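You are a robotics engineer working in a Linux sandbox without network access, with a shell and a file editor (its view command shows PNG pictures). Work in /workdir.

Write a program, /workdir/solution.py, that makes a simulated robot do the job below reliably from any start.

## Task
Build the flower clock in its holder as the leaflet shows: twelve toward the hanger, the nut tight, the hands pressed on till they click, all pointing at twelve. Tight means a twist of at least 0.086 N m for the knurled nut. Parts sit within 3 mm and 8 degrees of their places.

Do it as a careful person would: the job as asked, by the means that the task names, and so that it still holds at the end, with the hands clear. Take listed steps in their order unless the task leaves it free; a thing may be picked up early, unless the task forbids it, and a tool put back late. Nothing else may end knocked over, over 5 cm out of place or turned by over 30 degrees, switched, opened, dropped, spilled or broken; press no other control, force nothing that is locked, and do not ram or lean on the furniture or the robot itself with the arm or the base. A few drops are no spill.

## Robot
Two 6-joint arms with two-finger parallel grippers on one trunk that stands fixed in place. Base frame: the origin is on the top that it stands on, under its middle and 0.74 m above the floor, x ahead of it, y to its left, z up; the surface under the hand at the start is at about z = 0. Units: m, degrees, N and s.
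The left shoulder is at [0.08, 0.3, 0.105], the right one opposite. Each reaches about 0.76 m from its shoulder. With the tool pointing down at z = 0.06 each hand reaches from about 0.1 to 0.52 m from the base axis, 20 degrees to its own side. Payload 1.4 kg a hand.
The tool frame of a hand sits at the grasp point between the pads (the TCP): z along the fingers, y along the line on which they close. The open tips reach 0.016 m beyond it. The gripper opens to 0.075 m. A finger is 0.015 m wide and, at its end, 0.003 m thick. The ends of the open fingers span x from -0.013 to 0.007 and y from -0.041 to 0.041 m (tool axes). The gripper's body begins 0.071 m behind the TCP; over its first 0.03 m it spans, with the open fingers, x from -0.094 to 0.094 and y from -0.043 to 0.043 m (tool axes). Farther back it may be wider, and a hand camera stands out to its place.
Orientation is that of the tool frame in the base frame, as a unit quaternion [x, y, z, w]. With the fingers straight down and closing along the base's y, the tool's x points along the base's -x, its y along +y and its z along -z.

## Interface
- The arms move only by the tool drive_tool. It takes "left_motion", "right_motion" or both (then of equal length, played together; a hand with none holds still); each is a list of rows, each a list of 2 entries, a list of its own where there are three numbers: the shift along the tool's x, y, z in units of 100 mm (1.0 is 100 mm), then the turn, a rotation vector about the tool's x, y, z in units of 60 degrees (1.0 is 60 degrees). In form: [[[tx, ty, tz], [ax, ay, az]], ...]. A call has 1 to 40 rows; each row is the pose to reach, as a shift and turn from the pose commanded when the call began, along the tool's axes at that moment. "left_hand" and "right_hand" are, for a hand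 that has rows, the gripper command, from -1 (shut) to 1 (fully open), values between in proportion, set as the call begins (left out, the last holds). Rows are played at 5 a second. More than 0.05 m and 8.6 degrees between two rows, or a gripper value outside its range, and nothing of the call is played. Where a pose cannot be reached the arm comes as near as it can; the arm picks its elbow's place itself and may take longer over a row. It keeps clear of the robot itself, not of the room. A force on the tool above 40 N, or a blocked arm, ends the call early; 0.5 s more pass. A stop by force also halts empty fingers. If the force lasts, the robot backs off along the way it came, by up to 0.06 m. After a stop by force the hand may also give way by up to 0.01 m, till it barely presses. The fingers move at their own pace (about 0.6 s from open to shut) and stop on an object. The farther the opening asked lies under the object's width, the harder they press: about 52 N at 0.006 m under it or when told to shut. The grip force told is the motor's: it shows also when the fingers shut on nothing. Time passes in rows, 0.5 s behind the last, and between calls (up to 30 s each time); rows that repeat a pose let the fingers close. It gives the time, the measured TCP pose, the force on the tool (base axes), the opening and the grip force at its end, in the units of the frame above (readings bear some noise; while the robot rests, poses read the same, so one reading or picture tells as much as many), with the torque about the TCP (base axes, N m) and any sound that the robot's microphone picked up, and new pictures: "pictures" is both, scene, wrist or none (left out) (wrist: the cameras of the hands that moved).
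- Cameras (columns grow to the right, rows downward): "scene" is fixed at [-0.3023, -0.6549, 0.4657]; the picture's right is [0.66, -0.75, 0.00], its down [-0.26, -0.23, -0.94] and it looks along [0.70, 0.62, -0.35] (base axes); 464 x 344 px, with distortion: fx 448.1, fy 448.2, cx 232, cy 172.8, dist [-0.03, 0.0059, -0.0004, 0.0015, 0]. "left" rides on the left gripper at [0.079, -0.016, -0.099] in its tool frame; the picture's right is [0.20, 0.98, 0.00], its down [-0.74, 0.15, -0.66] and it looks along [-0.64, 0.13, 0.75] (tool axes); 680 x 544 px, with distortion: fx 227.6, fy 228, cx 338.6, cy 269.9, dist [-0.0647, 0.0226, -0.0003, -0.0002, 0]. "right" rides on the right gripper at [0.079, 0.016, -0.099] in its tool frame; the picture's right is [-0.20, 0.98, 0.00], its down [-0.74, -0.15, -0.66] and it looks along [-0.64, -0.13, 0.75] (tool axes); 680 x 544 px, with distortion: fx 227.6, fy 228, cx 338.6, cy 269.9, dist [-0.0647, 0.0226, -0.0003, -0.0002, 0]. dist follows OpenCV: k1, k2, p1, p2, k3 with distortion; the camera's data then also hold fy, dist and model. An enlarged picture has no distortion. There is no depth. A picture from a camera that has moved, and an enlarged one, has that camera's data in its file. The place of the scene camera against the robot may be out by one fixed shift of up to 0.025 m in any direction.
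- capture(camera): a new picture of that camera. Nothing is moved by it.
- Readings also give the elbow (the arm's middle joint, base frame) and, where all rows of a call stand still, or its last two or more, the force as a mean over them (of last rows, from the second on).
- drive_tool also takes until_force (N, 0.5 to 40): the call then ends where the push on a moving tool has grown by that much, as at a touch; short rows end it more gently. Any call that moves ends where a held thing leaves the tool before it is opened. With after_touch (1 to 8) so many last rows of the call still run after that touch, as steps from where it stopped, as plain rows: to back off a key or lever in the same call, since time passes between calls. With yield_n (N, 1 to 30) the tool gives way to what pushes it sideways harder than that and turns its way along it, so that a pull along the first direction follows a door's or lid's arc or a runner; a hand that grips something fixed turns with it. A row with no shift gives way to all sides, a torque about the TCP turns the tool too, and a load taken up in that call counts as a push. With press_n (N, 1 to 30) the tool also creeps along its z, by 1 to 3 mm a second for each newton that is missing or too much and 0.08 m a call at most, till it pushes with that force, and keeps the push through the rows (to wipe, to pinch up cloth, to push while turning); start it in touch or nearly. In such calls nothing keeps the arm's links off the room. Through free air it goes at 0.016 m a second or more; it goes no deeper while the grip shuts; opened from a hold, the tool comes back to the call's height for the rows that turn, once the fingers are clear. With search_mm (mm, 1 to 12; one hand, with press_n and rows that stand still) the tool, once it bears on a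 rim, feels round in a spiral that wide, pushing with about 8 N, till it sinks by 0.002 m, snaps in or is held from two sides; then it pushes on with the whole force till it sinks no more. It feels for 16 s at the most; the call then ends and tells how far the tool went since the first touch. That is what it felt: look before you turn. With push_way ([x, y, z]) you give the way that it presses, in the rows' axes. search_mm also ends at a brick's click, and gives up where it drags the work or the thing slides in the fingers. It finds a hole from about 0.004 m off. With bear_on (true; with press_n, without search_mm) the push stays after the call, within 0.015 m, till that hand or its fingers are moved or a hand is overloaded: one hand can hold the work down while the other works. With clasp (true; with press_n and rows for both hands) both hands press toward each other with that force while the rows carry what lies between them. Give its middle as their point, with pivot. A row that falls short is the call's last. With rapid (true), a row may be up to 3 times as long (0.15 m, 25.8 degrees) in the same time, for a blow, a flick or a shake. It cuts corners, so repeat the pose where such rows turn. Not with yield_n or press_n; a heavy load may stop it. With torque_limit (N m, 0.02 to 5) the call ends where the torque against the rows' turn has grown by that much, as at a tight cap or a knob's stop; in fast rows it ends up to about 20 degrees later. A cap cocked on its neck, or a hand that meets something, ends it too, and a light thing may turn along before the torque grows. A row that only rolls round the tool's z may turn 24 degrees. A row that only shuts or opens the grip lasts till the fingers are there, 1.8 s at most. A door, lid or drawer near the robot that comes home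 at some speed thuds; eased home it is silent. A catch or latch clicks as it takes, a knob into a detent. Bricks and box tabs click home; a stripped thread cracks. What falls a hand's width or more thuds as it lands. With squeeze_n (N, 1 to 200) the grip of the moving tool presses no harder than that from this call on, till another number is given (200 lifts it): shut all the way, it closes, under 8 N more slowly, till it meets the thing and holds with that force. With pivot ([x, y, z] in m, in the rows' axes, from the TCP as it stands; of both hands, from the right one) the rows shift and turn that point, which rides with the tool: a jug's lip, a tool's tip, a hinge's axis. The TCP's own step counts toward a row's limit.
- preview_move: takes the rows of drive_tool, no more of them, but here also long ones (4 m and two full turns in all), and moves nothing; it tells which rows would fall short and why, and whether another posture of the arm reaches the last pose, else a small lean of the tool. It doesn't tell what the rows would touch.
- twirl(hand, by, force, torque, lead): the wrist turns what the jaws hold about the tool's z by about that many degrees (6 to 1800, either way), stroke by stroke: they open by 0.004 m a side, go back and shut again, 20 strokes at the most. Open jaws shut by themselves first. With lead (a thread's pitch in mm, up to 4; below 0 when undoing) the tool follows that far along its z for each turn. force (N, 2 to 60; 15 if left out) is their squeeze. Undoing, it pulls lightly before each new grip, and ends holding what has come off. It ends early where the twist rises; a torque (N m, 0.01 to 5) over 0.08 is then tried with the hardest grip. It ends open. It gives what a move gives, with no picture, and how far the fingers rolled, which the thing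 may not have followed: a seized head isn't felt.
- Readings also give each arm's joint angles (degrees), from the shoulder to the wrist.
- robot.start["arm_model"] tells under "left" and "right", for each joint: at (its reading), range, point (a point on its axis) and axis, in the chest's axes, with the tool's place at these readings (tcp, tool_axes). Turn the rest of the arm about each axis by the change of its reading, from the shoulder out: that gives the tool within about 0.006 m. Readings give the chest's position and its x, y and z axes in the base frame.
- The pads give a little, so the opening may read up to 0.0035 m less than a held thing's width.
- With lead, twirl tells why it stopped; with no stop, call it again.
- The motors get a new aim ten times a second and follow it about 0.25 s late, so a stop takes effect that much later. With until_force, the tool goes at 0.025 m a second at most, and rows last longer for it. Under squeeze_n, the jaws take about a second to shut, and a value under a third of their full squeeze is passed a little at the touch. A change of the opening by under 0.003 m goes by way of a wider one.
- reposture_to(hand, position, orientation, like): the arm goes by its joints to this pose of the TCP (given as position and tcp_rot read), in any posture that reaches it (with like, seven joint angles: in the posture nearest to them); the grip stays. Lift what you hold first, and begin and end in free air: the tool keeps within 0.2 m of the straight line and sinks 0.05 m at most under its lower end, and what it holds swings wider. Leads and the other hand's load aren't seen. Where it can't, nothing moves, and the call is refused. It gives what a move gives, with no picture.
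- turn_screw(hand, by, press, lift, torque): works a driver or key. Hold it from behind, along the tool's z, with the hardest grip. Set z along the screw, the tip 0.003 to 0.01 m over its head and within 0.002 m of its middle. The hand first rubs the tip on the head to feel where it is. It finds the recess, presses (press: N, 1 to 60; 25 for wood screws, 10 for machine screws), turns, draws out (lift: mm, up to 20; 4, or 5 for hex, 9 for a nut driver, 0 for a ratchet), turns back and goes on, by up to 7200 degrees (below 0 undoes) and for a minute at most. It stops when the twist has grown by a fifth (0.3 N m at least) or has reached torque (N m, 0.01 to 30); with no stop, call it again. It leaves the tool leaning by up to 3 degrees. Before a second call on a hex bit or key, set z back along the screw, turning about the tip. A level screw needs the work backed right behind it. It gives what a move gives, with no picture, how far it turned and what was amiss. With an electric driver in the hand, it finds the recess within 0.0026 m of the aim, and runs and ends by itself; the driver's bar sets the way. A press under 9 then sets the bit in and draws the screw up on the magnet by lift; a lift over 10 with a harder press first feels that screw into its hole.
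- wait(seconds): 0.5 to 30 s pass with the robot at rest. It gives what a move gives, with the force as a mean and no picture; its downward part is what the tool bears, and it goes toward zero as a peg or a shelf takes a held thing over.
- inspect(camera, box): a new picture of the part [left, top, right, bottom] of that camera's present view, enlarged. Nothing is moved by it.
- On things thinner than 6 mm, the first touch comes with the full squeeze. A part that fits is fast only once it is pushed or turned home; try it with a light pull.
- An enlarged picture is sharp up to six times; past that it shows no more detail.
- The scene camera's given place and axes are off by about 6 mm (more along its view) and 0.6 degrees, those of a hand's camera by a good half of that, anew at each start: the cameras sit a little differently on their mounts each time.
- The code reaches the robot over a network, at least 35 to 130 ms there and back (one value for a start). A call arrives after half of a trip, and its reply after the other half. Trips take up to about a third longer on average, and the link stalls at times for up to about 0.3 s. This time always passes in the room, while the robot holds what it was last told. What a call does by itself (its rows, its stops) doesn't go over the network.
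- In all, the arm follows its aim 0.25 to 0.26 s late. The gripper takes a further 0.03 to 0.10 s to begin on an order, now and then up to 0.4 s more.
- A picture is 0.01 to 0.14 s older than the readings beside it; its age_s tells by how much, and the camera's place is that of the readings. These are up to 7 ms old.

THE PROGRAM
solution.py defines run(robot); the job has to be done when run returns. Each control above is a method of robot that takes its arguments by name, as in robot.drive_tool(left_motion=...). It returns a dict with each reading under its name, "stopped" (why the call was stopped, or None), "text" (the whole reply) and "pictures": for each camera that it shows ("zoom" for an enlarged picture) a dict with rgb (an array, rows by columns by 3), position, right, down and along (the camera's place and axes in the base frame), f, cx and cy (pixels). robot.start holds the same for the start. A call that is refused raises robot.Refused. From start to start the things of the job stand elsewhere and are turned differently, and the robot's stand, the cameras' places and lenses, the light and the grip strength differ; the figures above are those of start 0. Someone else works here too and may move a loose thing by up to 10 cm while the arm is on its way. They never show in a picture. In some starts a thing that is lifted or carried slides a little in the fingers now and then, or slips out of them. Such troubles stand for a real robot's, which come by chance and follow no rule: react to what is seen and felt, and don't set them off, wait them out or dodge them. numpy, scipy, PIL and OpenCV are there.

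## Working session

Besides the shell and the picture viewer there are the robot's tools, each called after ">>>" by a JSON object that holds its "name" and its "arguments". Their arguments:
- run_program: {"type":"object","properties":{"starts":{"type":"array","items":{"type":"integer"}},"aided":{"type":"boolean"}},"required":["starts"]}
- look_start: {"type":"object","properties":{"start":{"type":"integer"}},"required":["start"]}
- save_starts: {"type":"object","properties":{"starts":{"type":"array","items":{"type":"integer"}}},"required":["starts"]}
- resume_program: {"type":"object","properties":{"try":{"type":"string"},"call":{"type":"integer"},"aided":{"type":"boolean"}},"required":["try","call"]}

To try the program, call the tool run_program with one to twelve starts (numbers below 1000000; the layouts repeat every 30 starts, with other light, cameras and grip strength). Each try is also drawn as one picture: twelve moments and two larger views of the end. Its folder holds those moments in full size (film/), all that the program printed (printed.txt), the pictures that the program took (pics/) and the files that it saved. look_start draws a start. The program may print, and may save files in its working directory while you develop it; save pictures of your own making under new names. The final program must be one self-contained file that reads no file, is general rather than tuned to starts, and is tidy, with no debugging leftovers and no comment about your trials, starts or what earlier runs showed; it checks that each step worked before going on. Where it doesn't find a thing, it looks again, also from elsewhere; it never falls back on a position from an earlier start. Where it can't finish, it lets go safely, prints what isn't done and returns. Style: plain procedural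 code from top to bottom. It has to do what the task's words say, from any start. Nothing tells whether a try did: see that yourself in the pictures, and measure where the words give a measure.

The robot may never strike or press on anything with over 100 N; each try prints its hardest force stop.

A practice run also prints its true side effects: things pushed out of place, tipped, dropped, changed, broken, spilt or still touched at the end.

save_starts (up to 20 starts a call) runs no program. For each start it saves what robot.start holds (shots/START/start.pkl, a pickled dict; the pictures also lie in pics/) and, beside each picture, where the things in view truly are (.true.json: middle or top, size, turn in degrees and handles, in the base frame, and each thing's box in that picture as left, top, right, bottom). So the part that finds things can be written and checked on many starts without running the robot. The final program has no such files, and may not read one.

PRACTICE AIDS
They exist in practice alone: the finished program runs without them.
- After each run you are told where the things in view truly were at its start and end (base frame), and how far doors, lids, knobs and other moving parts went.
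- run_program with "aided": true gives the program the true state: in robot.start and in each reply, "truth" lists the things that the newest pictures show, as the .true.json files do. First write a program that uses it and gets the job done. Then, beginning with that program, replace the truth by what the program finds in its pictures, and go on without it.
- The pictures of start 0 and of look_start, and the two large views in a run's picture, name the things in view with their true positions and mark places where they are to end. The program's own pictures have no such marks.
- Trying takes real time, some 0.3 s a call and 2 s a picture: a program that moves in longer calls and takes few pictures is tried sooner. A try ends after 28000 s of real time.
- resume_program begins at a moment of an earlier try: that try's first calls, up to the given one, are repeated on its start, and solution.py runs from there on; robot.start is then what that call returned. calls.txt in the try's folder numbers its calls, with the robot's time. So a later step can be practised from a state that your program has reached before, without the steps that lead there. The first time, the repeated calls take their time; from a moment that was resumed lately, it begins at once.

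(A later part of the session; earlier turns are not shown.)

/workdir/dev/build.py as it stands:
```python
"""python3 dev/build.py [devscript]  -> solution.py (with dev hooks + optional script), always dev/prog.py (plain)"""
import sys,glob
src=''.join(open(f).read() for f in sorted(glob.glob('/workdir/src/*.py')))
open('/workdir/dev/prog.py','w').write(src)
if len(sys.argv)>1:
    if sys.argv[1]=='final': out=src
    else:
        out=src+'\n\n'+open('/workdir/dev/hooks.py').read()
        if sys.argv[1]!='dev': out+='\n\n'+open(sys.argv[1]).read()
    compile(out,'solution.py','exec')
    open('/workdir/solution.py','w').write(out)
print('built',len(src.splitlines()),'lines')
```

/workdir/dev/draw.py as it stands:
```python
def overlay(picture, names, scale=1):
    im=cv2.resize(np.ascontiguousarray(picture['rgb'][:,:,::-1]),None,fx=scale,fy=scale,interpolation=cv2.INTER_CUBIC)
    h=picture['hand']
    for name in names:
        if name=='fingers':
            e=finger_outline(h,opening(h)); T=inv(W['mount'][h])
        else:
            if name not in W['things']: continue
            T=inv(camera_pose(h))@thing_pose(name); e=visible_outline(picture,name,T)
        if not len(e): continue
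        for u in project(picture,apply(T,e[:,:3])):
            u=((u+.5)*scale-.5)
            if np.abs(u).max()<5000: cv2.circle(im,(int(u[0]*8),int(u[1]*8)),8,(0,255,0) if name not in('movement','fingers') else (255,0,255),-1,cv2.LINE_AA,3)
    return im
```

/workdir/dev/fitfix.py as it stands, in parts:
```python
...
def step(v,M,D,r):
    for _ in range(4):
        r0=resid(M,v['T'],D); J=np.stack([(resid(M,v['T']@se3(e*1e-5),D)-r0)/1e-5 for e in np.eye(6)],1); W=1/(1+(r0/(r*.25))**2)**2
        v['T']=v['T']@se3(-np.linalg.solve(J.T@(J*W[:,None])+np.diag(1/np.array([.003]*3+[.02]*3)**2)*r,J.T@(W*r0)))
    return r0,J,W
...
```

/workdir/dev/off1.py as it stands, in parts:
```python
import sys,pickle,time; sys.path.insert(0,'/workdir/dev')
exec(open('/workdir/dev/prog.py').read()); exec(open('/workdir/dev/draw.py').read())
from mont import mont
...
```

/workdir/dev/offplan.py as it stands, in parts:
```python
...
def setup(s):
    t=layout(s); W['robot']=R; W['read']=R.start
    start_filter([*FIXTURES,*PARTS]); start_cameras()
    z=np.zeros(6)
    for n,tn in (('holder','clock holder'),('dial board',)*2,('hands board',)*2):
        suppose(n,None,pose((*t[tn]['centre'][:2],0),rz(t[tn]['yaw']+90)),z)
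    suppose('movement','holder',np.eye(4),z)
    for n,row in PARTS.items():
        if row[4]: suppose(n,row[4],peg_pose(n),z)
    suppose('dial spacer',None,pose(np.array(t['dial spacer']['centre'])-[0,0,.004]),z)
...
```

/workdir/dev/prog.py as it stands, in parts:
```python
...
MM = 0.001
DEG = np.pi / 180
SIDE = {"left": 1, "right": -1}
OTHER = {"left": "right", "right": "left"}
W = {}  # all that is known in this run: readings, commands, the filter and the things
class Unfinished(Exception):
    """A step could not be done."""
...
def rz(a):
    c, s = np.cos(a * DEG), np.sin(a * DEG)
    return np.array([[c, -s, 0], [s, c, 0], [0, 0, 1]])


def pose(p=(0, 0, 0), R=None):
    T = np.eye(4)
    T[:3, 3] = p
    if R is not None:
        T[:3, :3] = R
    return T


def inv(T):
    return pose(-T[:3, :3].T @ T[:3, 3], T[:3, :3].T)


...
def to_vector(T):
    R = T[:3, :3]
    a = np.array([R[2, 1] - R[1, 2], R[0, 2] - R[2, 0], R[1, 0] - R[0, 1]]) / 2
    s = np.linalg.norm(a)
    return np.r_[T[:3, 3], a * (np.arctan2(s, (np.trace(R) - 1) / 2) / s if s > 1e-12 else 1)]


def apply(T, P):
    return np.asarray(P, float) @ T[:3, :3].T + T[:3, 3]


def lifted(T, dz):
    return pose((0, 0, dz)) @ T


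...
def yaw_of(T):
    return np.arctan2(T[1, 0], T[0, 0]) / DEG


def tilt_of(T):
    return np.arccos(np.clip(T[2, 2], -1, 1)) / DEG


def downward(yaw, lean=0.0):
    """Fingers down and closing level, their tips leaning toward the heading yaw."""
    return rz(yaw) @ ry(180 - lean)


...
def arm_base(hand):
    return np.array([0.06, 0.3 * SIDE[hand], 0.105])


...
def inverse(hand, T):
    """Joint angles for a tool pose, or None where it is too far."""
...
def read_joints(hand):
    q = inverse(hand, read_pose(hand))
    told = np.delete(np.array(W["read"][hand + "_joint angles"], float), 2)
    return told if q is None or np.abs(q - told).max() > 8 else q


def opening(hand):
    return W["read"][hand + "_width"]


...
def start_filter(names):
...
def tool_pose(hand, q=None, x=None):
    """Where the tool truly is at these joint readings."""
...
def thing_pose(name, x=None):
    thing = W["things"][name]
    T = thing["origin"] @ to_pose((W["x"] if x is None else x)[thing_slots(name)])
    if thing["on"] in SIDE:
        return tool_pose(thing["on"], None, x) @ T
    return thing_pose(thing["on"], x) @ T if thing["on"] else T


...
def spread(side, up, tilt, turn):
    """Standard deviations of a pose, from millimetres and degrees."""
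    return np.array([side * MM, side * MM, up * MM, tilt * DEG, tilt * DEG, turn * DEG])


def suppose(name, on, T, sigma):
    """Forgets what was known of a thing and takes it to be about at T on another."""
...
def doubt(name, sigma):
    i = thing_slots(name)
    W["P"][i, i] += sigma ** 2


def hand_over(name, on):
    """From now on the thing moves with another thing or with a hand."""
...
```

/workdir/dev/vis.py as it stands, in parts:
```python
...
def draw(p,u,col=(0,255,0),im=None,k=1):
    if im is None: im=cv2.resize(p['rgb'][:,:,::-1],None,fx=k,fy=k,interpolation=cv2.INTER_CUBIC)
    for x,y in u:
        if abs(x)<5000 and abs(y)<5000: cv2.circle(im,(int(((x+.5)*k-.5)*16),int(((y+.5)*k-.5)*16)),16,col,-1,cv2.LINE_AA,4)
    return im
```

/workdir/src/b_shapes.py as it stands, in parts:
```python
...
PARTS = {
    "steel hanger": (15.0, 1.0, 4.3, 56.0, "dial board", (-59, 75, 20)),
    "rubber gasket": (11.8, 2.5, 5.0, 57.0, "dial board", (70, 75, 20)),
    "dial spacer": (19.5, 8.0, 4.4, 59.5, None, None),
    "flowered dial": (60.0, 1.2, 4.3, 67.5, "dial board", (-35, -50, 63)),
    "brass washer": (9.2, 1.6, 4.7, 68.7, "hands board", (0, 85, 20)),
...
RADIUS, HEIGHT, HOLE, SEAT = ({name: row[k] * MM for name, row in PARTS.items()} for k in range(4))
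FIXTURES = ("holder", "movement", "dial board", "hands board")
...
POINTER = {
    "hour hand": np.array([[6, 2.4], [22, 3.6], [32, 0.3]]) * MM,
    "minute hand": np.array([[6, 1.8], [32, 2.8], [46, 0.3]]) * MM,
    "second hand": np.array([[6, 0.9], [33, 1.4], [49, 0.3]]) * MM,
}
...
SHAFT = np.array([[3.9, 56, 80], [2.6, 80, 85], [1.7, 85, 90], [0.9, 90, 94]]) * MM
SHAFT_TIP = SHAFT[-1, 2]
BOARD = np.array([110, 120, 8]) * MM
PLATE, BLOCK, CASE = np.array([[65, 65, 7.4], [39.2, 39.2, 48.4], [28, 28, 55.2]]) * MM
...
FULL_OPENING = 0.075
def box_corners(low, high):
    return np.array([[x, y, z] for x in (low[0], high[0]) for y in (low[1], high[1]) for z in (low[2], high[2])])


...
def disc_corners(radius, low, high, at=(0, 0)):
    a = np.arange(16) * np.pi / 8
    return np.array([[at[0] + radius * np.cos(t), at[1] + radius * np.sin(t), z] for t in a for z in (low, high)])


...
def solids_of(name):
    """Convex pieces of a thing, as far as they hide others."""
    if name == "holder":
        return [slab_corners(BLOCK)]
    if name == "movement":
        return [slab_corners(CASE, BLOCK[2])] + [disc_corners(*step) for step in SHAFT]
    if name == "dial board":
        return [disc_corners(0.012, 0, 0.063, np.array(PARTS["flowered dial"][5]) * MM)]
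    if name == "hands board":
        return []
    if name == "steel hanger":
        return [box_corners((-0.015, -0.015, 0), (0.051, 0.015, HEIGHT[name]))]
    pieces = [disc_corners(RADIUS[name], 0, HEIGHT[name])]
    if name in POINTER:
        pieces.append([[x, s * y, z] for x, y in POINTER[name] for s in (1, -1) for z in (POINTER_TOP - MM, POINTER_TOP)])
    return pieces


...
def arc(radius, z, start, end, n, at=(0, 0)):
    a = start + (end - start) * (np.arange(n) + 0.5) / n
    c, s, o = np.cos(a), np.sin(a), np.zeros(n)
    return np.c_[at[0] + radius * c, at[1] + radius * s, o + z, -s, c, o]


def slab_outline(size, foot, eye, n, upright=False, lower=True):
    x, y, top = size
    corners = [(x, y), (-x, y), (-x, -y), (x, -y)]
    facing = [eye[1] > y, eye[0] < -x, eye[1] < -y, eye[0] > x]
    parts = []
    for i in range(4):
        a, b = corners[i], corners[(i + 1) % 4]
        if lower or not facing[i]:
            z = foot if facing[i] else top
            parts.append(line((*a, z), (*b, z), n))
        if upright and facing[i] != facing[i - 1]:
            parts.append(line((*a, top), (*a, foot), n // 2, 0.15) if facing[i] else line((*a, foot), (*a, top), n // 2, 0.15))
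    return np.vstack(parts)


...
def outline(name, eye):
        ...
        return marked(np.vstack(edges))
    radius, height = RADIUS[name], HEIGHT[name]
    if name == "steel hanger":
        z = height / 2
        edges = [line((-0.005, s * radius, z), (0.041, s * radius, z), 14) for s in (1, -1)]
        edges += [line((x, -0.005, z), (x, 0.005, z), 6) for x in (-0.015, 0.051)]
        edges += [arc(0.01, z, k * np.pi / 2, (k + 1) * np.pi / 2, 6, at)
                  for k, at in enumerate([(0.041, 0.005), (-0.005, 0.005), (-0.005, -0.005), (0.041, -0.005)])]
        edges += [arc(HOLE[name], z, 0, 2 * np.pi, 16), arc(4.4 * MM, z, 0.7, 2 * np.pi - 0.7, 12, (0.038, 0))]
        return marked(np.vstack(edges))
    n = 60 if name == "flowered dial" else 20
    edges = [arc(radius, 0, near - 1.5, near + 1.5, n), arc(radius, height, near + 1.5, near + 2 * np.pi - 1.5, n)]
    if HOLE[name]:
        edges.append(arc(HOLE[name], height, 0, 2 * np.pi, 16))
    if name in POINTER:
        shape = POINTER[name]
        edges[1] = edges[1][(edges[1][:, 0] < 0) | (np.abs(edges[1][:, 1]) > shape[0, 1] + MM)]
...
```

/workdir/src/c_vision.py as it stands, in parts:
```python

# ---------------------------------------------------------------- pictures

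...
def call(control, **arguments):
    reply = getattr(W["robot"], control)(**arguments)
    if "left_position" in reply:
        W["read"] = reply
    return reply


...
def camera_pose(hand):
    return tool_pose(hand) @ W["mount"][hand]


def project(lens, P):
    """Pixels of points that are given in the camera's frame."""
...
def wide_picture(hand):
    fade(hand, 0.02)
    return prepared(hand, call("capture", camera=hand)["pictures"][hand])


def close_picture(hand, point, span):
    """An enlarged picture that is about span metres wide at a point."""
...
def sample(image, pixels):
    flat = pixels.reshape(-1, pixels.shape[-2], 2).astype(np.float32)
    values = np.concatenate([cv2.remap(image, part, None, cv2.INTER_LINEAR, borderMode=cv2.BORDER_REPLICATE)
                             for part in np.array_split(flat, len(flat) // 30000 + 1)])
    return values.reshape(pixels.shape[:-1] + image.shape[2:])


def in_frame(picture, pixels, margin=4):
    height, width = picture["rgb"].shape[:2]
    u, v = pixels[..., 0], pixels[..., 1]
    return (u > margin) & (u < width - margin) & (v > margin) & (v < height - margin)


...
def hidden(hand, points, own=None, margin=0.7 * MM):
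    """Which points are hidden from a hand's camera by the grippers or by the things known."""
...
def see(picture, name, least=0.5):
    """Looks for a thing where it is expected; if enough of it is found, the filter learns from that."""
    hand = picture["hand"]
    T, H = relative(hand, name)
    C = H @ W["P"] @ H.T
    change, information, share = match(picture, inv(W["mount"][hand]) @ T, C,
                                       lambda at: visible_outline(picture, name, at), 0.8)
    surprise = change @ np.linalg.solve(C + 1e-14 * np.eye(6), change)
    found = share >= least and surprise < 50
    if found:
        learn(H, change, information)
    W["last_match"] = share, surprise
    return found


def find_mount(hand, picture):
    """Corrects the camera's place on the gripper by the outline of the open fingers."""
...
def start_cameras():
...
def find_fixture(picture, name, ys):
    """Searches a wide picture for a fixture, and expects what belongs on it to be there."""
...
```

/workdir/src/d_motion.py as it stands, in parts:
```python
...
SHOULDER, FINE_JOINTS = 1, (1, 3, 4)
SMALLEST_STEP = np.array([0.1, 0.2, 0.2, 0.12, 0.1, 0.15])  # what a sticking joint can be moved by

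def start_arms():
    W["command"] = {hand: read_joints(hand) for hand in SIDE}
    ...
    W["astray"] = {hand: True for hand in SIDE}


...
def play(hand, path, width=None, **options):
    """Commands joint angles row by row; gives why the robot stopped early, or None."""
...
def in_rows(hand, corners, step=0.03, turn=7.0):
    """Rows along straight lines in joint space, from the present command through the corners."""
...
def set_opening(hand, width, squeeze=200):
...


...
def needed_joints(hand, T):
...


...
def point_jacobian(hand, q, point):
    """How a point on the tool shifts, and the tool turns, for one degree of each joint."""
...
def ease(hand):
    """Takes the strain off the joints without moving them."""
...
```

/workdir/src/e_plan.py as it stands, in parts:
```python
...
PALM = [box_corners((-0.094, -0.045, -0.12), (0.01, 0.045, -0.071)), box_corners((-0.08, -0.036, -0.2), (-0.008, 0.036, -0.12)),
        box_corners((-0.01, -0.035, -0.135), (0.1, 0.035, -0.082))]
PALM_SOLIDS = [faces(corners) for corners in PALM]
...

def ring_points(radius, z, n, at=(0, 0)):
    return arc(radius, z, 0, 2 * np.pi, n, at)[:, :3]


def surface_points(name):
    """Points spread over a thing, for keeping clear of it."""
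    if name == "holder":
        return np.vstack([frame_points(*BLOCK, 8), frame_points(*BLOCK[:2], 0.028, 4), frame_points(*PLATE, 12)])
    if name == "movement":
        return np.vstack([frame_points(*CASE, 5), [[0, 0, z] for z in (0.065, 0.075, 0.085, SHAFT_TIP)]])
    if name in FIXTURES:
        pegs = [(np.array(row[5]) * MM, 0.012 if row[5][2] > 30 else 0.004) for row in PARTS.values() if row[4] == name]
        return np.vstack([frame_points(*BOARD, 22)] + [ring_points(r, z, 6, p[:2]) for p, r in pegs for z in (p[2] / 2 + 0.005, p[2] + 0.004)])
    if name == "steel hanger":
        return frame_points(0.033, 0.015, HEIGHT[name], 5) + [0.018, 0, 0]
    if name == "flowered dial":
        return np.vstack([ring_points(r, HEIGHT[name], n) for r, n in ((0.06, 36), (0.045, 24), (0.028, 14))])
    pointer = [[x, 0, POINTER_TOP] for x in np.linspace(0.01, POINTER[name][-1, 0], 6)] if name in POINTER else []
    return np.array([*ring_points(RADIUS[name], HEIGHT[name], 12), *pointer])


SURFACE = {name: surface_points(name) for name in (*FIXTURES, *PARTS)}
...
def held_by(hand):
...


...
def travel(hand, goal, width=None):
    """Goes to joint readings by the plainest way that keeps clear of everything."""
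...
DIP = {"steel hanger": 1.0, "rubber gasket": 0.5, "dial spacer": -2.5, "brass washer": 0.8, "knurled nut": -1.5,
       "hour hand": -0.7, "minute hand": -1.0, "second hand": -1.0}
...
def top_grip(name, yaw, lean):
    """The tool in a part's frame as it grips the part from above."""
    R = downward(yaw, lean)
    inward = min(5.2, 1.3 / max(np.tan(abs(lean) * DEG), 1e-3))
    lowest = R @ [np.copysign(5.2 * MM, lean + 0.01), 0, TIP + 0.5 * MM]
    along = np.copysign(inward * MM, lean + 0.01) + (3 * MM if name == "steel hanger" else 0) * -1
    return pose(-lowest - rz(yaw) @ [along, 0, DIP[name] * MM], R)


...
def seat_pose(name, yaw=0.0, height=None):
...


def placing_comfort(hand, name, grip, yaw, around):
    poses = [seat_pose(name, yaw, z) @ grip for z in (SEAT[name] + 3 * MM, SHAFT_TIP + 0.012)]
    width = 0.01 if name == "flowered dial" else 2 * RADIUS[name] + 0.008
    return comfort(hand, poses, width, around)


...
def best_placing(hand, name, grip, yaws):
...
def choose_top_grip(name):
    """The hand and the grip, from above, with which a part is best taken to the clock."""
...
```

```bash
cd /workdir; python3 - <<'E'
import re
p='src/b_shapes.py'; s=open(p).read()
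s=s.replace("""        edges += [arc(HOLE[name], z, 0, 2 * np.pi, 16), arc(4.4 * MM, z, 0.7, 2 * np.pi - 0.7, 12, (0.038, 0))]""","""        edges += [arc(HOLE[name], height, 0, 2 * np.pi, 16), arc(4.4 * MM, height, 0.7, 2 * np.pi - 0.7, 12, (0.038, 0))]""")
s=s.replace("""        return [box_corners((-0.015, -0.015, 0), (0.051, 0.015, HEIGHT[name]))]""","""        return [np.vstack([disc_corners(0.01, 0, HEIGHT[name], (x, y)) for x in (-0.005, 0.041) for y in (-0.005, 0.005)])]""")
open(p,'w').write(s)
p='src/e_plan.py'; s=open(p).read()
s=s.replace("box_corners((-0.01, -0.035, -0.135), (0.1, 0.035, -0.082))","box_corners((-0.01, -0.03, -0.125), (0.094, 0.03, -0.084))")
s=s.replace("""    along = np.copysign(inward * MM, lean + 0.01) + (3 * MM if name == "steel hanger" else 0) * -1
    return pose(-lowest - rz(yaw) @ [along, 0, DIP[name] * MM], R)""","""    balance = [4 * MM if name == "steel hanger" else 0, 0, 0]
    return pose(balance - lowest - rz(yaw) @ [np.copysign(inward * MM, lean + 0.01), 0, DIP[name] * MM], R)""")
s=s.replace("SHAFT_TIP + 0.012)]\n    width","SHAFT_TIP + 0.01)]\n    width")
open(p,'w').write(s)
E
cat >> src/c_vision.py <<'E'


# ---------------------------------------------------------------- finding loose parts

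def ground(points):
    """The height of the table, or of the board or plate on it, under points."""
    height = np.zeros(len(points))
    for name, size in (("dial board", BOARD), ("hands board", BOARD), ("holder", PLATE)):
        if name in W["things"]:
            height[(np.abs(apply(inv(thing_pose(name)), points)[:, :2]) < size[:2]).all(1)] = size[2]
    return height


def find_spacer(picture):
    """Searches a wide picture for the dark disc of the spacer."""
    name, hand = "dial spacer", picture["hand"]
    W["things"].pop(name, None)
    places = np.array([[x, y, 0] for x in np.arange(0.04, 0.56, 0.005) for y in np.arange(-0.6, 0.65, 0.005)])
    places[:, 2] = ground(places)
    back = inv(camera_pose(hand))
    P = apply(back, places)
    places = places[in_frame(picture, project(picture, P), 15) & (P[:, 2] > 0.05) & (np.linalg.norm(P, axis=1) < 0.55)]
    light = np.log(picture["image"].mean(2) + 8)
    inner, outer = (sample(light, project(picture, apply(back, places[:, None] + ring)))
                    for ring in (ring_points(0.012, HEIGHT[name], 12), ring_points(0.029, 0.004, 12)))
    score = np.percentile(outer, 25, axis=1) - np.percentile(inner, 90, axis=1)
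    for _ in range(4):
        best = score.argmax()
        if score[best] < 0.2:
            break
        if not hidden(hand, places[best] + ring_points(0.012, 0.009, 6)).mean() > 0.4:
            suppose(name, None, pose(places[best]), spread(4, 1.5, 2, 0.1))
            if see(picture, name, 0.55):
                return True
            del W["things"][name]
        score[np.linalg.norm(places - places[best], axis=1) < 0.02] = 0
    return False
E
python3 - <<'E'
p='/workdir/src/e_plan.py'; s=open(p).read()
blk='''def ring_points(radius, z, n, at=(0, 0)):
    return arc(radius, z, 0, 2 * np.pi, n, at)[:, :3]


'''
s=s.replace(blk,''); open(p,'w').write(s)
p='/workdir/src/b_shapes.py'; s=open(p).read()
s=s.replace("def slab_outline(",blk+"def slab_outline(",1); open(p,'w').write(s)
E
cat >> src/d_motion.py <<'E'


def sink(hand, point, height, push=3.0):
    """Lowers a point of the tool to a height with the shoulder alone; False if it is held up before that."""
    drag = W["drag"][hand][SHOULDER]
    for _ in range(12):
        q = read_joints(hand)
        rate = -point_jacobian(hand, q, point)[2, SHOULDER]
        left = (apply(tool_pose(hand, q), point)[2] - height) / rate
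        if left * rate < 0.4 * MM:
            return True
        ahead = W["command"][hand][SHOULDER] - q[SHOULDER]
        most = drag + 0.3 + push * rate / DEG / SHOULDER_STIFFNESS
        if ahead > most - 0.05:
            return False
        q[SHOULDER] += min(max(ahead, 0.8 * drag) + max(0.7 * left, 0.15), most)
        if play(hand, in_rows(hand, [q], 0.006)):
            return False
    return False
E
sed -i 's|^SMALLEST_STEP = |SHOULDER_STIFFNESS = 1.4  # N m for a degree\nSMALLEST_STEP = |' src/d_motion.py
cat > src/f_tasks.py <<'E'


# ---------------------------------------------------------------- looking around

BOARD_OF = {"left": ("dial board", (0.12, 0.64)), "right": ("hands board", (-0.52, 0.04))}
# Where a hand goes to look: heading of the arm toward the middle, distance from its foot, turn of the hand toward the middle
LOOKOUTS = [(0, 0.21, 0), (40, 0.25, 10), (-30, 0.21, -10), (55, 0.27, 35), (20, 0.27, 0), (65, 0.33, 0), (-60, 0.22, -10)]


def lookout(hand, heading, distance, turn):
    s = -SIDE[hand]
    place = arm_base(hand) * [1, 1, 0] + rz(s * heading) @ [distance, 0, 0.16]
    return inverse(hand, pose(place, downward(s * (heading + turn))))


def park(hand):
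    goal = lookout(hand, -35, 0.22, 0)
    if np.abs(read_joints(hand) - goal).max() > 6:
        travel(hand, goal)


def see_fixtures(picture):
    for name in (*FIXTURES, "flowered dial"):
        if name in W["things"] and W["things"][name]["on"] not in SIDE:
            see(picture, name, 0.55)


def survey():
    """Finds the boards, the holder and, if it shows, the spacer."""
    for hand in SIDE:
        W["mounted"][hand] = find_mount(hand, prepared(hand, W["lens"][hand]))
    for round_, spot in enumerate(LOOKOUTS):
        for hand in SIDE:
            board, ys = BOARD_OF[hand]
            if round_ > 1 and board in W["things"] and "holder" in W["things"] and W["mounted"][hand]:
                continue
            if spot[0] > 45:
                park(OTHER[hand])
            travel(hand, lookout(hand, *spot))
            picture = wide_picture(hand)
            W["mounted"][hand] |= find_mount(hand, picture)
            see_fixtures(picture)
            for name, span in ((board, ys), ("holder", (-0.2, 0.3))):
                if name not in W["things"]:
                    find_fixture(picture, name, span)
            if "dial spacer" not in W["things"]:
                find_spacer(picture)
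    missing = [name for name in FIXTURES if name not in W["things"]]
    if missing:
        raise Unfinished("not found: " + ", ".join(missing))


def search(name):
    """Looks around for a part that isn't where it was thought to be."""
    for spot in LOOKOUTS:
        for hand in ("right", "left"):
            park(OTHER[hand])
            travel(hand, lookout(hand, *spot), FULL_OPENING)
            picture = wide_picture(hand)
            see_fixtures(picture)
            if find_spacer(picture):
                return
    raise Unfinished(f"the {name} is nowhere to be seen")


def study(hand, name, wide=True, also=()):
    """Looks closely at a part; tells whether it was found."""
    if wide:
        picture = wide_picture(hand)
        see_fixtures(picture)
        see(picture, name)
    middle = apply(thing_pose(name), SURFACE[name].mean(0))
    picture = close_picture(hand, middle, np.ptp(SURFACE[name], axis=0).max() + 0.06)
    for other in also:
        see(picture, other)
    return see(picture, name)


# ---------------------------------------------------------------- taking and fitting parts

SQUEEZE = 20


def holds(hand, name):
    return abs(opening(hand) - (2 * RADIUS[name] - MM)) < 3.5 * MM


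def pick(name):
    """Takes a part from above; gives the hand that holds it, or None."""
    if name not in W["things"]:
        search(name)
    choice = choose_top_grip(name)
    if choice is None:
        raise Unfinished(f"no way to grip the {name}")
    _, hand, yaw, lean = choice
    grip = top_grip(name, yaw, lean)
    hole = inv(grip)[:3, 3]
    park(OTHER[hand])
    travel(hand, needed_joints(hand, lifted(thing_pose(name) @ grip, 0.035)), 2 * RADIUS[name] + 0.014)
    if not study(hand, name):
        del W["things"][name]
        return None
    move(hand, lifted(thing_pose(name) @ grip, HEIGHT[name] + 0.004))
    study(hand, name)
    move(hand, lifted(thing_pose(name) @ grip, MM), 0.004)
    study(hand, name, False)
    trim(hand, hole, thing_pose(name)[:3, 3], 0.5 * MM, 0.4 * MM)
    ease(hand)
    set_opening(hand, 0, SQUEEZE)
    doubt(name, spread(0.4, 0.15, 1.5, 2))
    study(hand, name)
    hand_over(name, hand)
    move(hand, lifted(tool_pose(hand), 0.02), 0.005)
    doubt(name, spread(0.15, 0.15, 1.5, 1))
    study(hand, name, False)
    return hand


def in_hand(hand, name):
    return inv(tool_pose(hand)) @ thing_pose(name)


def entry_height(name):
    """The top of the step of the shaft on which a part sits."""
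    return SHAFT[1 + list(POINTER).index(name), 2] if name in POINTER else SHAFT[0, 2]


def study_shaft(hand, name):
    picture = wide_picture(hand)
    see_fixtures(picture)
    picture = close_picture(hand, apply(thing_pose("movement"), [0, 0, 0.08]), 0.09)
    see(picture, "movement")
    return see(picture, name)


def thread(hand, name):
    """Brings the part in the hand down the shaft; tells whether it got onto its own step."""
    is_round = name != "steel hanger" and name not in POINTER
    yaw = best_placing(hand, name, inv(in_hand(hand, name)), np.arange(-180, 180, 10))[2] if is_round else 0

    def aim(height):
        return seat_pose(name, yaw, height) @ inv(in_hand(hand, name))

    entry = entry_height(name)
    travel(hand, needed_joints(hand, aim(SHAFT_TIP + 0.012)))
    study_shaft(hand, name)
    for height in sorted({SHAFT_TIP + 2.5 * MM, entry + 2.5 * MM}, reverse=True):
        move(hand, aim(height), 0.004)
        study_shaft(hand, name)
        trim(hand, in_hand(hand, name)[:3, 3], seat_pose(name, yaw, height)[:3, 3], 0.25 * MM if height < entry + 3 * MM else 0.8 * MM)
    through = sink(hand, in_hand(hand, name)[:3, 3], seat_pose(name, 0, max(entry - 3 * MM, SEAT[name]))[2, 3])
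    study_shaft(hand, name)
    return through, aim


def let_go(hand, name):
    ease(hand)
    hand_over(name, "movement")
    set_opening(hand, 2 * RADIUS[name] + 0.01)
    suppose(name, "movement", pose((0, 0, SEAT[name]), rz(yaw_of(inv(thing_pose("movement")) @ thing_pose(name)))), spread(0.5, 0.7, 1.5, 3))
    move(hand, lifted(tool_pose(hand), SHAFT_TIP + 0.008 - SEAT[name]))
    return study(hand, name, also=["movement"])


def fit_ring(name):
    hand = pick(name)
    through, aim = thread(hand, name)
    move(hand, aim(SEAT[name] + 4 * MM), 0.004)
    study_shaft(hand, name)
    sink(hand, in_hand(hand, name)[:3, 3], seat_pose(name)[2, 3] + max(DIP[name], 0) * MM + 0.5 * MM, 1.5)
    study_shaft(hand, name)
    return let_go(hand, name)
E
cat > src/z_run.py <<'E'


# ---------------------------------------------------------------- the job

def begin(robot):
    W.clear()
    W["robot"], W["read"], W["mounted"] = robot, robot.start, {}
    start_filter([*FIXTURES, *PARTS])
    start_cameras()
    start_arms()


def run(robot):
    begin(robot)
    survey()
E
cat > dev/hooks.py <<'E'
# ======== development hooks ========
import pickle, time, os, re, traceback
np.set_printoptions(precision=2,suppress=True,linewidth=220)
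exec(open('/workdir/dev/draw.py').read())
DEV={'n':0,'pic':None,'names':[],'k':0,'stage':'','t0':time.time(),'truth':{},'data':[]}
U=np.r_[[1000]*3,[57.296]*3]
def log(*a): print(f"[{DEV['n']} t{W['read'].get('t',0):.0f}]",*a,flush=True)
_call=call
def call(control,**k):
    r=_call(control,**k); DEV['n']+=1
    for t in r.get('truth',[]) or []: DEV['truth'][t['name']]=t
    txt=r.get('text','')
    extra=[l for l in txt.splitlines() if re.search('sound|hear|click|thud|crack|reach|stop|short|clear',l,re.I)]
    if extra or r.get('stopped') or control in('twirl',): log('CALL',control,r.get('stopped'),extra if control!='twirl' else txt)
    return r
def flush_pic():
    p=DEV['pic']
    if p is not None and DEV['names']:
        im=DEV['im']; cv2.putText(im,' '.join(DEV['names']),(3,538),0,.5,(0,255,255),1)
        cv2.imwrite(f"v{DEV['picn']:04d}.jpg",im,[1,88]); log('  pic',DEV['picn'],p['hand'][0],f"x{p['zoom']:.1f}",' '.join(DEV['names']))
    DEV['pic']=None; DEV['names']=[]
_prepared=prepared
def prepared(hand,picture):
    flush_pic(); p=_prepared(hand,picture); DEV['pic']=p; DEV['picn']=DEV['n']; DEV['drawn']=[]
    p['state']=dict(read={k:v for k,v in W['read'].items() if k not in('pictures','text')},x=W['x'].copy(),P=W['P'].astype(np.float64).copy() if DEV.get('keep') else None,things={k:dict(v) for k,v in W['things'].items()},mount=dict(W['mount']))
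    if DEV.get('keep'):
        pickle.dump({k:v for k,v in p.items() if k!='image'},open(f"p{DEV['n']:04d}.pkl",'wb'))
    return p
_see=see
def see(picture,name,*a,**k):
    ok=_see(picture,name,*a,**k); sh,su=W['last_match']
    if sh>0 and picture is DEV['pic']:
        DEV['names'].append(f"{SHORT(name)}{'+' if ok else '-'}{sh:.2f}/{su:.0f}"); DEV['drawn'].append(name)
        DEV['im']=overlay(picture,DEV['drawn'])
    return ok
def SHORT(n): return {'dial board':'dB','hands board':'hB','holder':'H','movement':'M'}.get(n) or (n.split()[0 if n in POINTER else 1][:4])
def rel(name,to='movement'):
    T=inv(thing_pose(to))@thing_pose(name); return f"xyz{T[:3,3]*1000} yaw{yaw_of(T):.1f} tilt{tilt_of(T):.1f}"
def status():
    out=[]
    for h in SIDE:
        n=held_by(h)
        if n: out.append(f"{SHORT(n)} {rel(n)} inhand{in_hand(h,n)[:3,3]*1000} w{opening(h)*1000:.1f}")
    return ' '.join(out)
def traced(fn,show=lambda a,r:''):
    def f(*a,**k):
        n0=DEV['n']; r=fn(*a,**k); flush_pic()
        log(fn.__name__,*[x for x in a if isinstance(x,str)],f"({DEV['n']-n0} calls)",'->',r if isinstance(r,(bool,np.bool_,str,tuple,float)) and 'function' not in str(r) else '',show(a,r),status()); return r
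    f.__name__=fn.__name__
    return f
trim=traced(trim,lambda a,r:f"miss{(apply(tool_pose(a[0]),a[1])-a[2])*1000}")
move=traced(move,lambda a,r:f"miss{(tool_pose(a[0])[:3,3]-a[1][:3,3])*1000} rot{to_vector(inv(a[1])@tool_pose(a[0]))[3:]/DEG}")
sink=traced(sink,lambda a,r:f"dz{(apply(tool_pose(a[0]),a[1])[2]-a[2])*1000:.1f} lag{W['command'][a[0]]-read_joints(a[0])}")
for _n in 'travel choose_top_grip choose_side_grip best_placing_ find_spacer find_fixture set_opening study study_shaft search'.split():
    if _n in globals(): globals()[_n]=traced(globals()[_n])
let_go=traced(let_go,lambda a,r:rel(a[1]) if a[1] in W['things'] else '')
def checkpoint(tag):
    flush_pic(); S={k:v for k,v in W.items() if k!='robot'}
    pickle.dump((S,DEV['n']),open(f'ck_{tag}.pkl','wb')); log('=== CHECKPOINT',tag,'call',DEV['n'],f"real {time.time()-DEV['t0']:.0f}s")
def restore(robot,path):
    S,n=pickle.load(open(path,'rb')); W.clear(); W.update(S); W['robot']=robot; DEV['n']=n
    if 'left_position' in robot.start:
        log('restored; drift',*[ (np.array(robot.start[h+'_position'])-W['read'][h+'_position'])*1000 for h in SIDE]); W['read']=robot.start
def guarded(f):
    try: f()
    except Exception: flush_pic(); traceback.print_exc(file=__import__('sys').stdout)
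    flush_pic()
E
cat > dev/s1.py <<'E'
def run(robot):
    def job():
        begin(robot); DEV['keep']=True
        survey(); checkpoint('survey')
        for n in ('steel hanger','rubber gasket','dial spacer'):
            fit_ring(n); checkpoint(SHORT(n))
    guarded(job)
E
python3 dev/build.py dev/s1.py; python3 dev/offplan.py 10 13
```

```text
built 1436 lines
10 han l1.2/10 | gas l1.1/10 | spa r1.2/10 | DIAL r 0.76 y18 t6 f1 tw0 | was r1.2/10 | nut r1.2/10 | hou r1.1/10 | min r0.9/15 | sec r0.1/5 10s
13 han l1.1/10 | gas l1.2/10 | spa l0.0/40 | DIAL r 0.52 y84 t12 f1 tw0 | was r1.2/10 | nut l1.2/10 | hou r1.1/10 | min r1.1/10 | sec r1.1/10 11s
```

>>> {"name": "run_program", "arguments": {"starts": [0,2], "aided": true}}

```text
start 0: the program ran to its end; ended at 230 s after 205 calls; force stops 0; side effects: none; picture: runs/009_start0/film.png
truly, at the start (base frame, m): steel hanger middle [0.291, 0.374, 0.021], turned -76.0 degrees; rubber gasket middle [0.399, 0.4, 0.021], turned -76.0 degrees; dial spacer middle [0.381, -0.286, 0.012], turned -74.0 degrees; flowered dial middle [0.326, 0.254, 0.064], turned -76.0 degrees; brass washer middle [0.304, -0.25, 0.021], turned -82.0 degrees; knurled nut middle [0.244, -0.258, 0.024], turned -82.0 degrees; hour hand middle [0.28, -0.309, 0.023], turned -82.0 degrees; minute hand middle [0.295, -0.368, 0.023], turned -82.0 degrees; second hand middle [0.305, -0.427, 0.023], turned -82.0 degrees; dial board middle [0.348, 0.311, 0.034], turned -76.0 degrees; hands board middle [0.315, -0.335, 0.012], turned -82.0 degrees; clock movement middle [0.355, -0.01, 0.067], turned -90.0 degrees; clock leaflet middle [0.604, -0.068, 0.133], turned -87.0 degrees; clock holder middle [0.355, -0.01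, 0.024], turned -90.0 degrees; cork block middle [0.615, 0.61, 0.018], turned -102.0 degrees; cd spindle middle [0.625, -0.63, 0.043], turned 90.0 degrees
truly, at the end (base frame, m): steel hanger middle [0.373, -0.01, 0.057], turned -90.0 degrees; rubber gasket middle [0.355, -0.01, 0.058], turned -139.0 degrees; dial spacer middle [0.354, -0.011, 0.064], turned -31.0 degrees; flowered dial middle [0.326, 0.254, 0.064], turned -76.0 degrees; brass washer middle [0.304, -0.25, 0.021], turned -82.0 degrees; knurled nut middle [0.244, -0.258, 0.024], turned -82.0 degrees; hour hand middle [0.28, -0.309, 0.023], turned -82.0 degrees; minute hand middle [0.295, -0.368, 0.023], turned -82.0 degrees; second hand middle [0.305, -0.427, 0.023], turned -82.0 degrees; clock movement middle [0.355, -0.01, 0.067], turned -90.0 degrees; clock holder middle [0.355, -0.01, 0.024], turned -90.0 degrees; dial board middle [0.348, 0.311, 0.034], turned -76.0 degrees; clock leaflet middle [0.604, -0.068, 0.133], turned -87.0 degrees; hands board middle [0.315, -0.334, 0.012], turned -82.0 degrees; cork block middle [0.615, 0.61, 0.018], turned -102.0 degrees
r (2 calls) -> True  spac xyz[ 0.12  1.44 95.99] yaw39.9 tilt0.3 inhand[ 0.49  0.21 19.32] w37.6
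[177 t204] trim right (4 calls) -> True miss[ 0.18  0.01 -0.04] spac xyz[ 0.18  0.01 96.46] yaw39.9 tilt0.5 inhand[ 0.49  0.21 19.32] w37.6
[178 t206] move right (1 calls) ->  miss[-0.47 -0.34 -3.27] rot[-0.24  0.57 -0.3 ] spac xyz[-0.67 -0.4  79.21] yaw40.3 tilt0.6 inhand[ 0.49  0.21 19.32] w37.6
[180 t206]   pic 179 r x1.0 H+0.91/6 M+0.60/0 dB-0.27/4 dial+0.82/11
[180 t206]   pic 180 r x4.7 M+1.00/0 spac+0.80/0
[180 t206] study_shaft right dial spacer (2 calls) -> True  spac xyz[-1.17 -0.54 78.45] yaw40.4 tilt1.0 inhand[ 0.55  0.22 19.22] w37.6
[187 t213] trim right (7 calls) -> True miss[-0.23  0.07  0.29] spac xyz[-0.23  0.07 82.79] yaw40.5 tilt0.8 inhand[ 0.55  0.22 19.22] w37.6
[192 t217] sink right (5 calls) -> True dz-6.7 lag[ 0.02  0.52  0.1  -0.14  0.05 -0.04] spac xyz[-0.58 -0.83 70.26] yaw40.4 tilt2.0 inhand[ 0.55  0.22 19.22] w37.6
[194 t217]   pic 193 r x1.0 H+0.78/7 M-0.48/1 dB-0.11/0 dial-0.51/1
[194 t217]   pic 194 r x4.5 M+0.90/2 spac+0.82/0
[194 t217] study_shaft right dial spacer (2 calls) -> True  spac xyz[-0.16 -0.76 70.38] yaw40.4 tilt2.0 inhand[ 0.62  0.23 19.12] w37.6
[195 t220] move right (1 calls) ->  miss[-1.12 -0.67 -2.23] rot[0.02 0.76 0.08] spac xyz[-1.31 -0.83 61.24] yaw39.9 tilt0.8 inhand[ 0.62  0.23 19.12] w37.6
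[197 t220]   pic 196 r x1.0 H+0.92/2 M+0.88/2 dB-0.25/0 dial+0.85/0
[197 t220]   pic 197 r x4.3 M+0.98/0 spac+0.78/0
[197 t220] study_shaft right dial spacer (2 calls) -> True  spac xyz[-1.85 -0.83 60.93] yaw40.0 tilt0.7 inhand[ 0.66  0.25 19.06] w37.6
[198 t223] sink right (1 calls) -> True dz-0.6 lag[-0.04  1.06 -0.14  0.13 -0.06 -0.03] spac xyz[-2.05 -0.89 59.37] yaw40.0 tilt0.8 inhand[ 0.66  0.25 19.06] w37.6
[200 t223]   pic 199 r x1.0 H+0.83/7 M+0.77/1 dB-0.05/0 dial-0.51/1
[200 t223]   pic 200 r x4.3 M+0.77/0 spac+0.72/0
[200 t223] study_shaft right dial spacer (2 calls) -> True  spac xyz[-1.67 -0.85 59.4 ] yaw39.9 tilt0.8 inhand[ 0.7   0.25 19.  ] w37.6
[202 t226] set_opening right (1 calls) ->   
[203 t228] move right (1 calls) ->  miss[-0.34 -0.97 -0.37] rot[-0.16  0.07  0.02] 
[205 t228]   pic 204 r x1.0 H+0.84/0 M+0.58/1 dB-0.47/8 hB+0.92/1 dial-0.52/2 spac+0.74/4
[205 t228]   pic 205 r x5.0 M+0.93/1 spac+0.62/1
[205 t228] study right dial spacer (2 calls) -> True  
[205 t228] let_go right dial spacer (5 calls) -> True xyz[-0.36 -0.59 59.26] yaw39.9 tilt1.7 
[205 t228] === CHECKPOINT spac call 205 real 499s

start 2: the program ran to its end; ended at 227 s after 211 calls; force stops 0; side effects: none; picture: runs/009_start2/film.png
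truly, at the start (base frame, m): steel hanger middle [0.329, 0.452, 0.021], turned -120.0 degrees; rubber gasket middle [0.425, 0.396, 0.021], turned -120.0 degrees; dial spacer middle [0.228, 0.003, 0.004], turned -65.0 degrees; flowered dial middle [0.271, 0.341, 0.064], turned -120.0 degrees; brass washer middle [0.368, -0.203, 0.021], turned -111.0 degrees; knurled nut middle [0.312, -0.182, 0.024], turned -111.0 degrees; hour hand middle [0.32, -0.243, 0.023], turned -111.0 degrees; minute hand middle [0.305, -0.302, 0.023], turned -111.0 degrees; second hand middle [0.285, -0.359, 0.023], turned -111.0 degrees; hands board middle [0.338, -0.283, 0.012], turned -111.0 degrees; dial board middle [0.327, 0.366, 0.034], turned -120.0 degrees; clock movement middle [0.355, 0.04, 0.067], turned -90.0 degrees; clock holder middle [0.355, 0.04, 0.024], turned -90.0 degrees; clock leaflet middle [0.608, 0.001, 0.133], turned -93.0 degrees; cd spindle middle [0.625, -0.58, 0.043], turned 90.0 degrees; cork block middle [0.615, 0.66, 0.018], turned -102.0 degrees
truly, at the end (base frame, m): steel hanger middle [0.374, 0.041, 0.057], turned -91.0 degrees; dial spacer middle [0.355, 0.041, 0.064], turned -40.0 degrees; flowered dial middle [0.271, 0.34, 0.064], turned -120.0 degrees; brass washer middle [0.368, -0.203, 0.021], turned -111.0 degrees; knurled nut middle [0.312, -0.182, 0.024], turned -111.0 degrees; hour hand middle [0.32, -0.243, 0.023], turned -111.0 degrees; minute hand middle [0.305, -0.302, 0.023], turned -111.0 degrees; second hand middle [0.285, -0.359, 0.023], turned -111.0 degrees; clock movement middle [0.355, 0.04, 0.067], turned -90.0 degrees; clock holder middle [0.355, 0.04, 0.024], turned -90.0 degrees; hands board middle [0.338, -0.283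, 0.012], turned -111.0 degrees; clock leaflet middle [0.608, 0.001, 0.133], turned -93.0 degrees; dial board middle [0.327, 0.366, 0.034], turned -120.0 degrees; cd spindle middle [0.625, -0.58, 0.043], turned 90.0 degrees
ic 178 l x5.3 M+1.00/3 spac+0.77/0
[178 t196] study_shaft left dial spacer (2 calls) -> True  spac xyz[ 2.2  -0.47 99.42] yaw20.2 tilt0.4 inhand[-0.56  0.22 19.92] w37.4
[186 t205] trim left (8 calls) -> True miss[-0.39  0.37  0.68] spac xyz[-0.39  0.37 97.18] yaw20.3 tilt1.2 inhand[-0.56  0.22 19.92] w37.4
[187 t206] move left (1 calls) ->  miss[ 0.85  0.14 -3.42] rot[ 0.15  0.76 -0.1 ] spac xyz[ 0.62  0.27 79.03] yaw20.1 tilt0.8 inhand[-0.56  0.22 19.92] w37.4
[189 t206]   pic 188 l x1.0 H+0.79/1 M+0.80/0 hB+0.64/1
[189 t206]   pic 189 l x4.9 M+0.90/1 spac+0.82/0
[189 t206] study_shaft left dial spacer (2 calls) -> True  spac xyz[ 0.42  0.16 78.6 ] yaw20.0 tilt1.0 inhand[-0.53  0.22 19.86] w37.4
[195 t213] trim left (6 calls) -> True miss[0.13 0.2  0.25] spac xyz[ 0.13  0.2  82.75] yaw20.3 tilt0.7 inhand[-0.53  0.22 19.86] w37.4
[198 t215] sink left (3 calls) -> True dz-0.2 lag[-0.02  1.24 -0.14  0.12  0.04  0.08] spac xyz[-0.03  0.86 76.78] yaw20.2 tilt1.5 inhand[-0.53  0.22 19.86] w37.4
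[200 t215]   pic 199 l x1.0 H+0.67/10 M-0.50/0 hB+0.65/7
[200 t215]   pic 200 l x4.9 M+0.57/0 spac+0.84/0
[200 t215] study_shaft left dial spacer (2 calls) -> True  spac xyz[-0.51  0.57 76.6 ] yaw20.0 tilt1.6 inhand[-0.52  0.23 19.83] w37.4
[201 t218] move left (1 calls) ->  miss[-1.07  0.11 -2.48] rot[ 0.06  0.49 -0.05] spac xyz[-1.21  0.2  60.99] yaw20.0 tilt0.5 inhand[-0.52  0.23 19.83] w37.4
[203 t218]   pic 202 l x1.0 H+0.84/3 M+0.85/3 hB+0.69/1
[203 t218]   pic 203 l x4.5 M+1.00/0 spac+0.84/0
[203 t218] study_shaft left dial spacer (2 calls) -> True  spac xyz[-0.82  0.91 60.84] yaw20.2 tilt0.4 inhand[-0.51  0.23 19.82] w37.4
[204 t220] sink left (1 calls) -> True dz-0.3 lag[ 0.17  1.03 -0.1   0.1   0.06  0.05] spac xyz[-0.24  1.75 59.75] yaw20.3 tilt0.5 inhand[-0.51  0.23 19.82] w37.4
[206 t220]   pic 205 l x1.0 H+0.77/5 M+0.63/2 hB+0.72/3
[206 t220]   pic 206 l x4.5 M+0.86/12 spac+0.82/0
[206 t220] study_shaft left dial spacer (2 calls) -> True  spac xyz[-0.65  0.94 60.03] yaw20.2 tilt0.5 inhand[-0.5   0.23 19.8 ] w37.4
[208 t224] set_opening left (1 calls) ->   
[209 t226] move left (1 calls) ->  miss[ 0.24 -0.23  1.06] rot[-0.07  0.15  0.  ] 
[211 t226]   pic 210 l x1.0 H+0.90/1 M+0.67/1 dB-0.20/1 hB+0.60/0 spac+0.69/1
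[211 t226]   pic 211 l x5.3 M+0.98/1 spac+0.65/1
[211 t226] study left dial spacer (2 calls) -> True  
[211 t226] let_go left dial spacer (5 calls) -> True xyz[-0.22  0.14 59.72] yaw20.3 tilt1.8 
[211 t226] === CHECKPOINT spac call 211 real 486s
```

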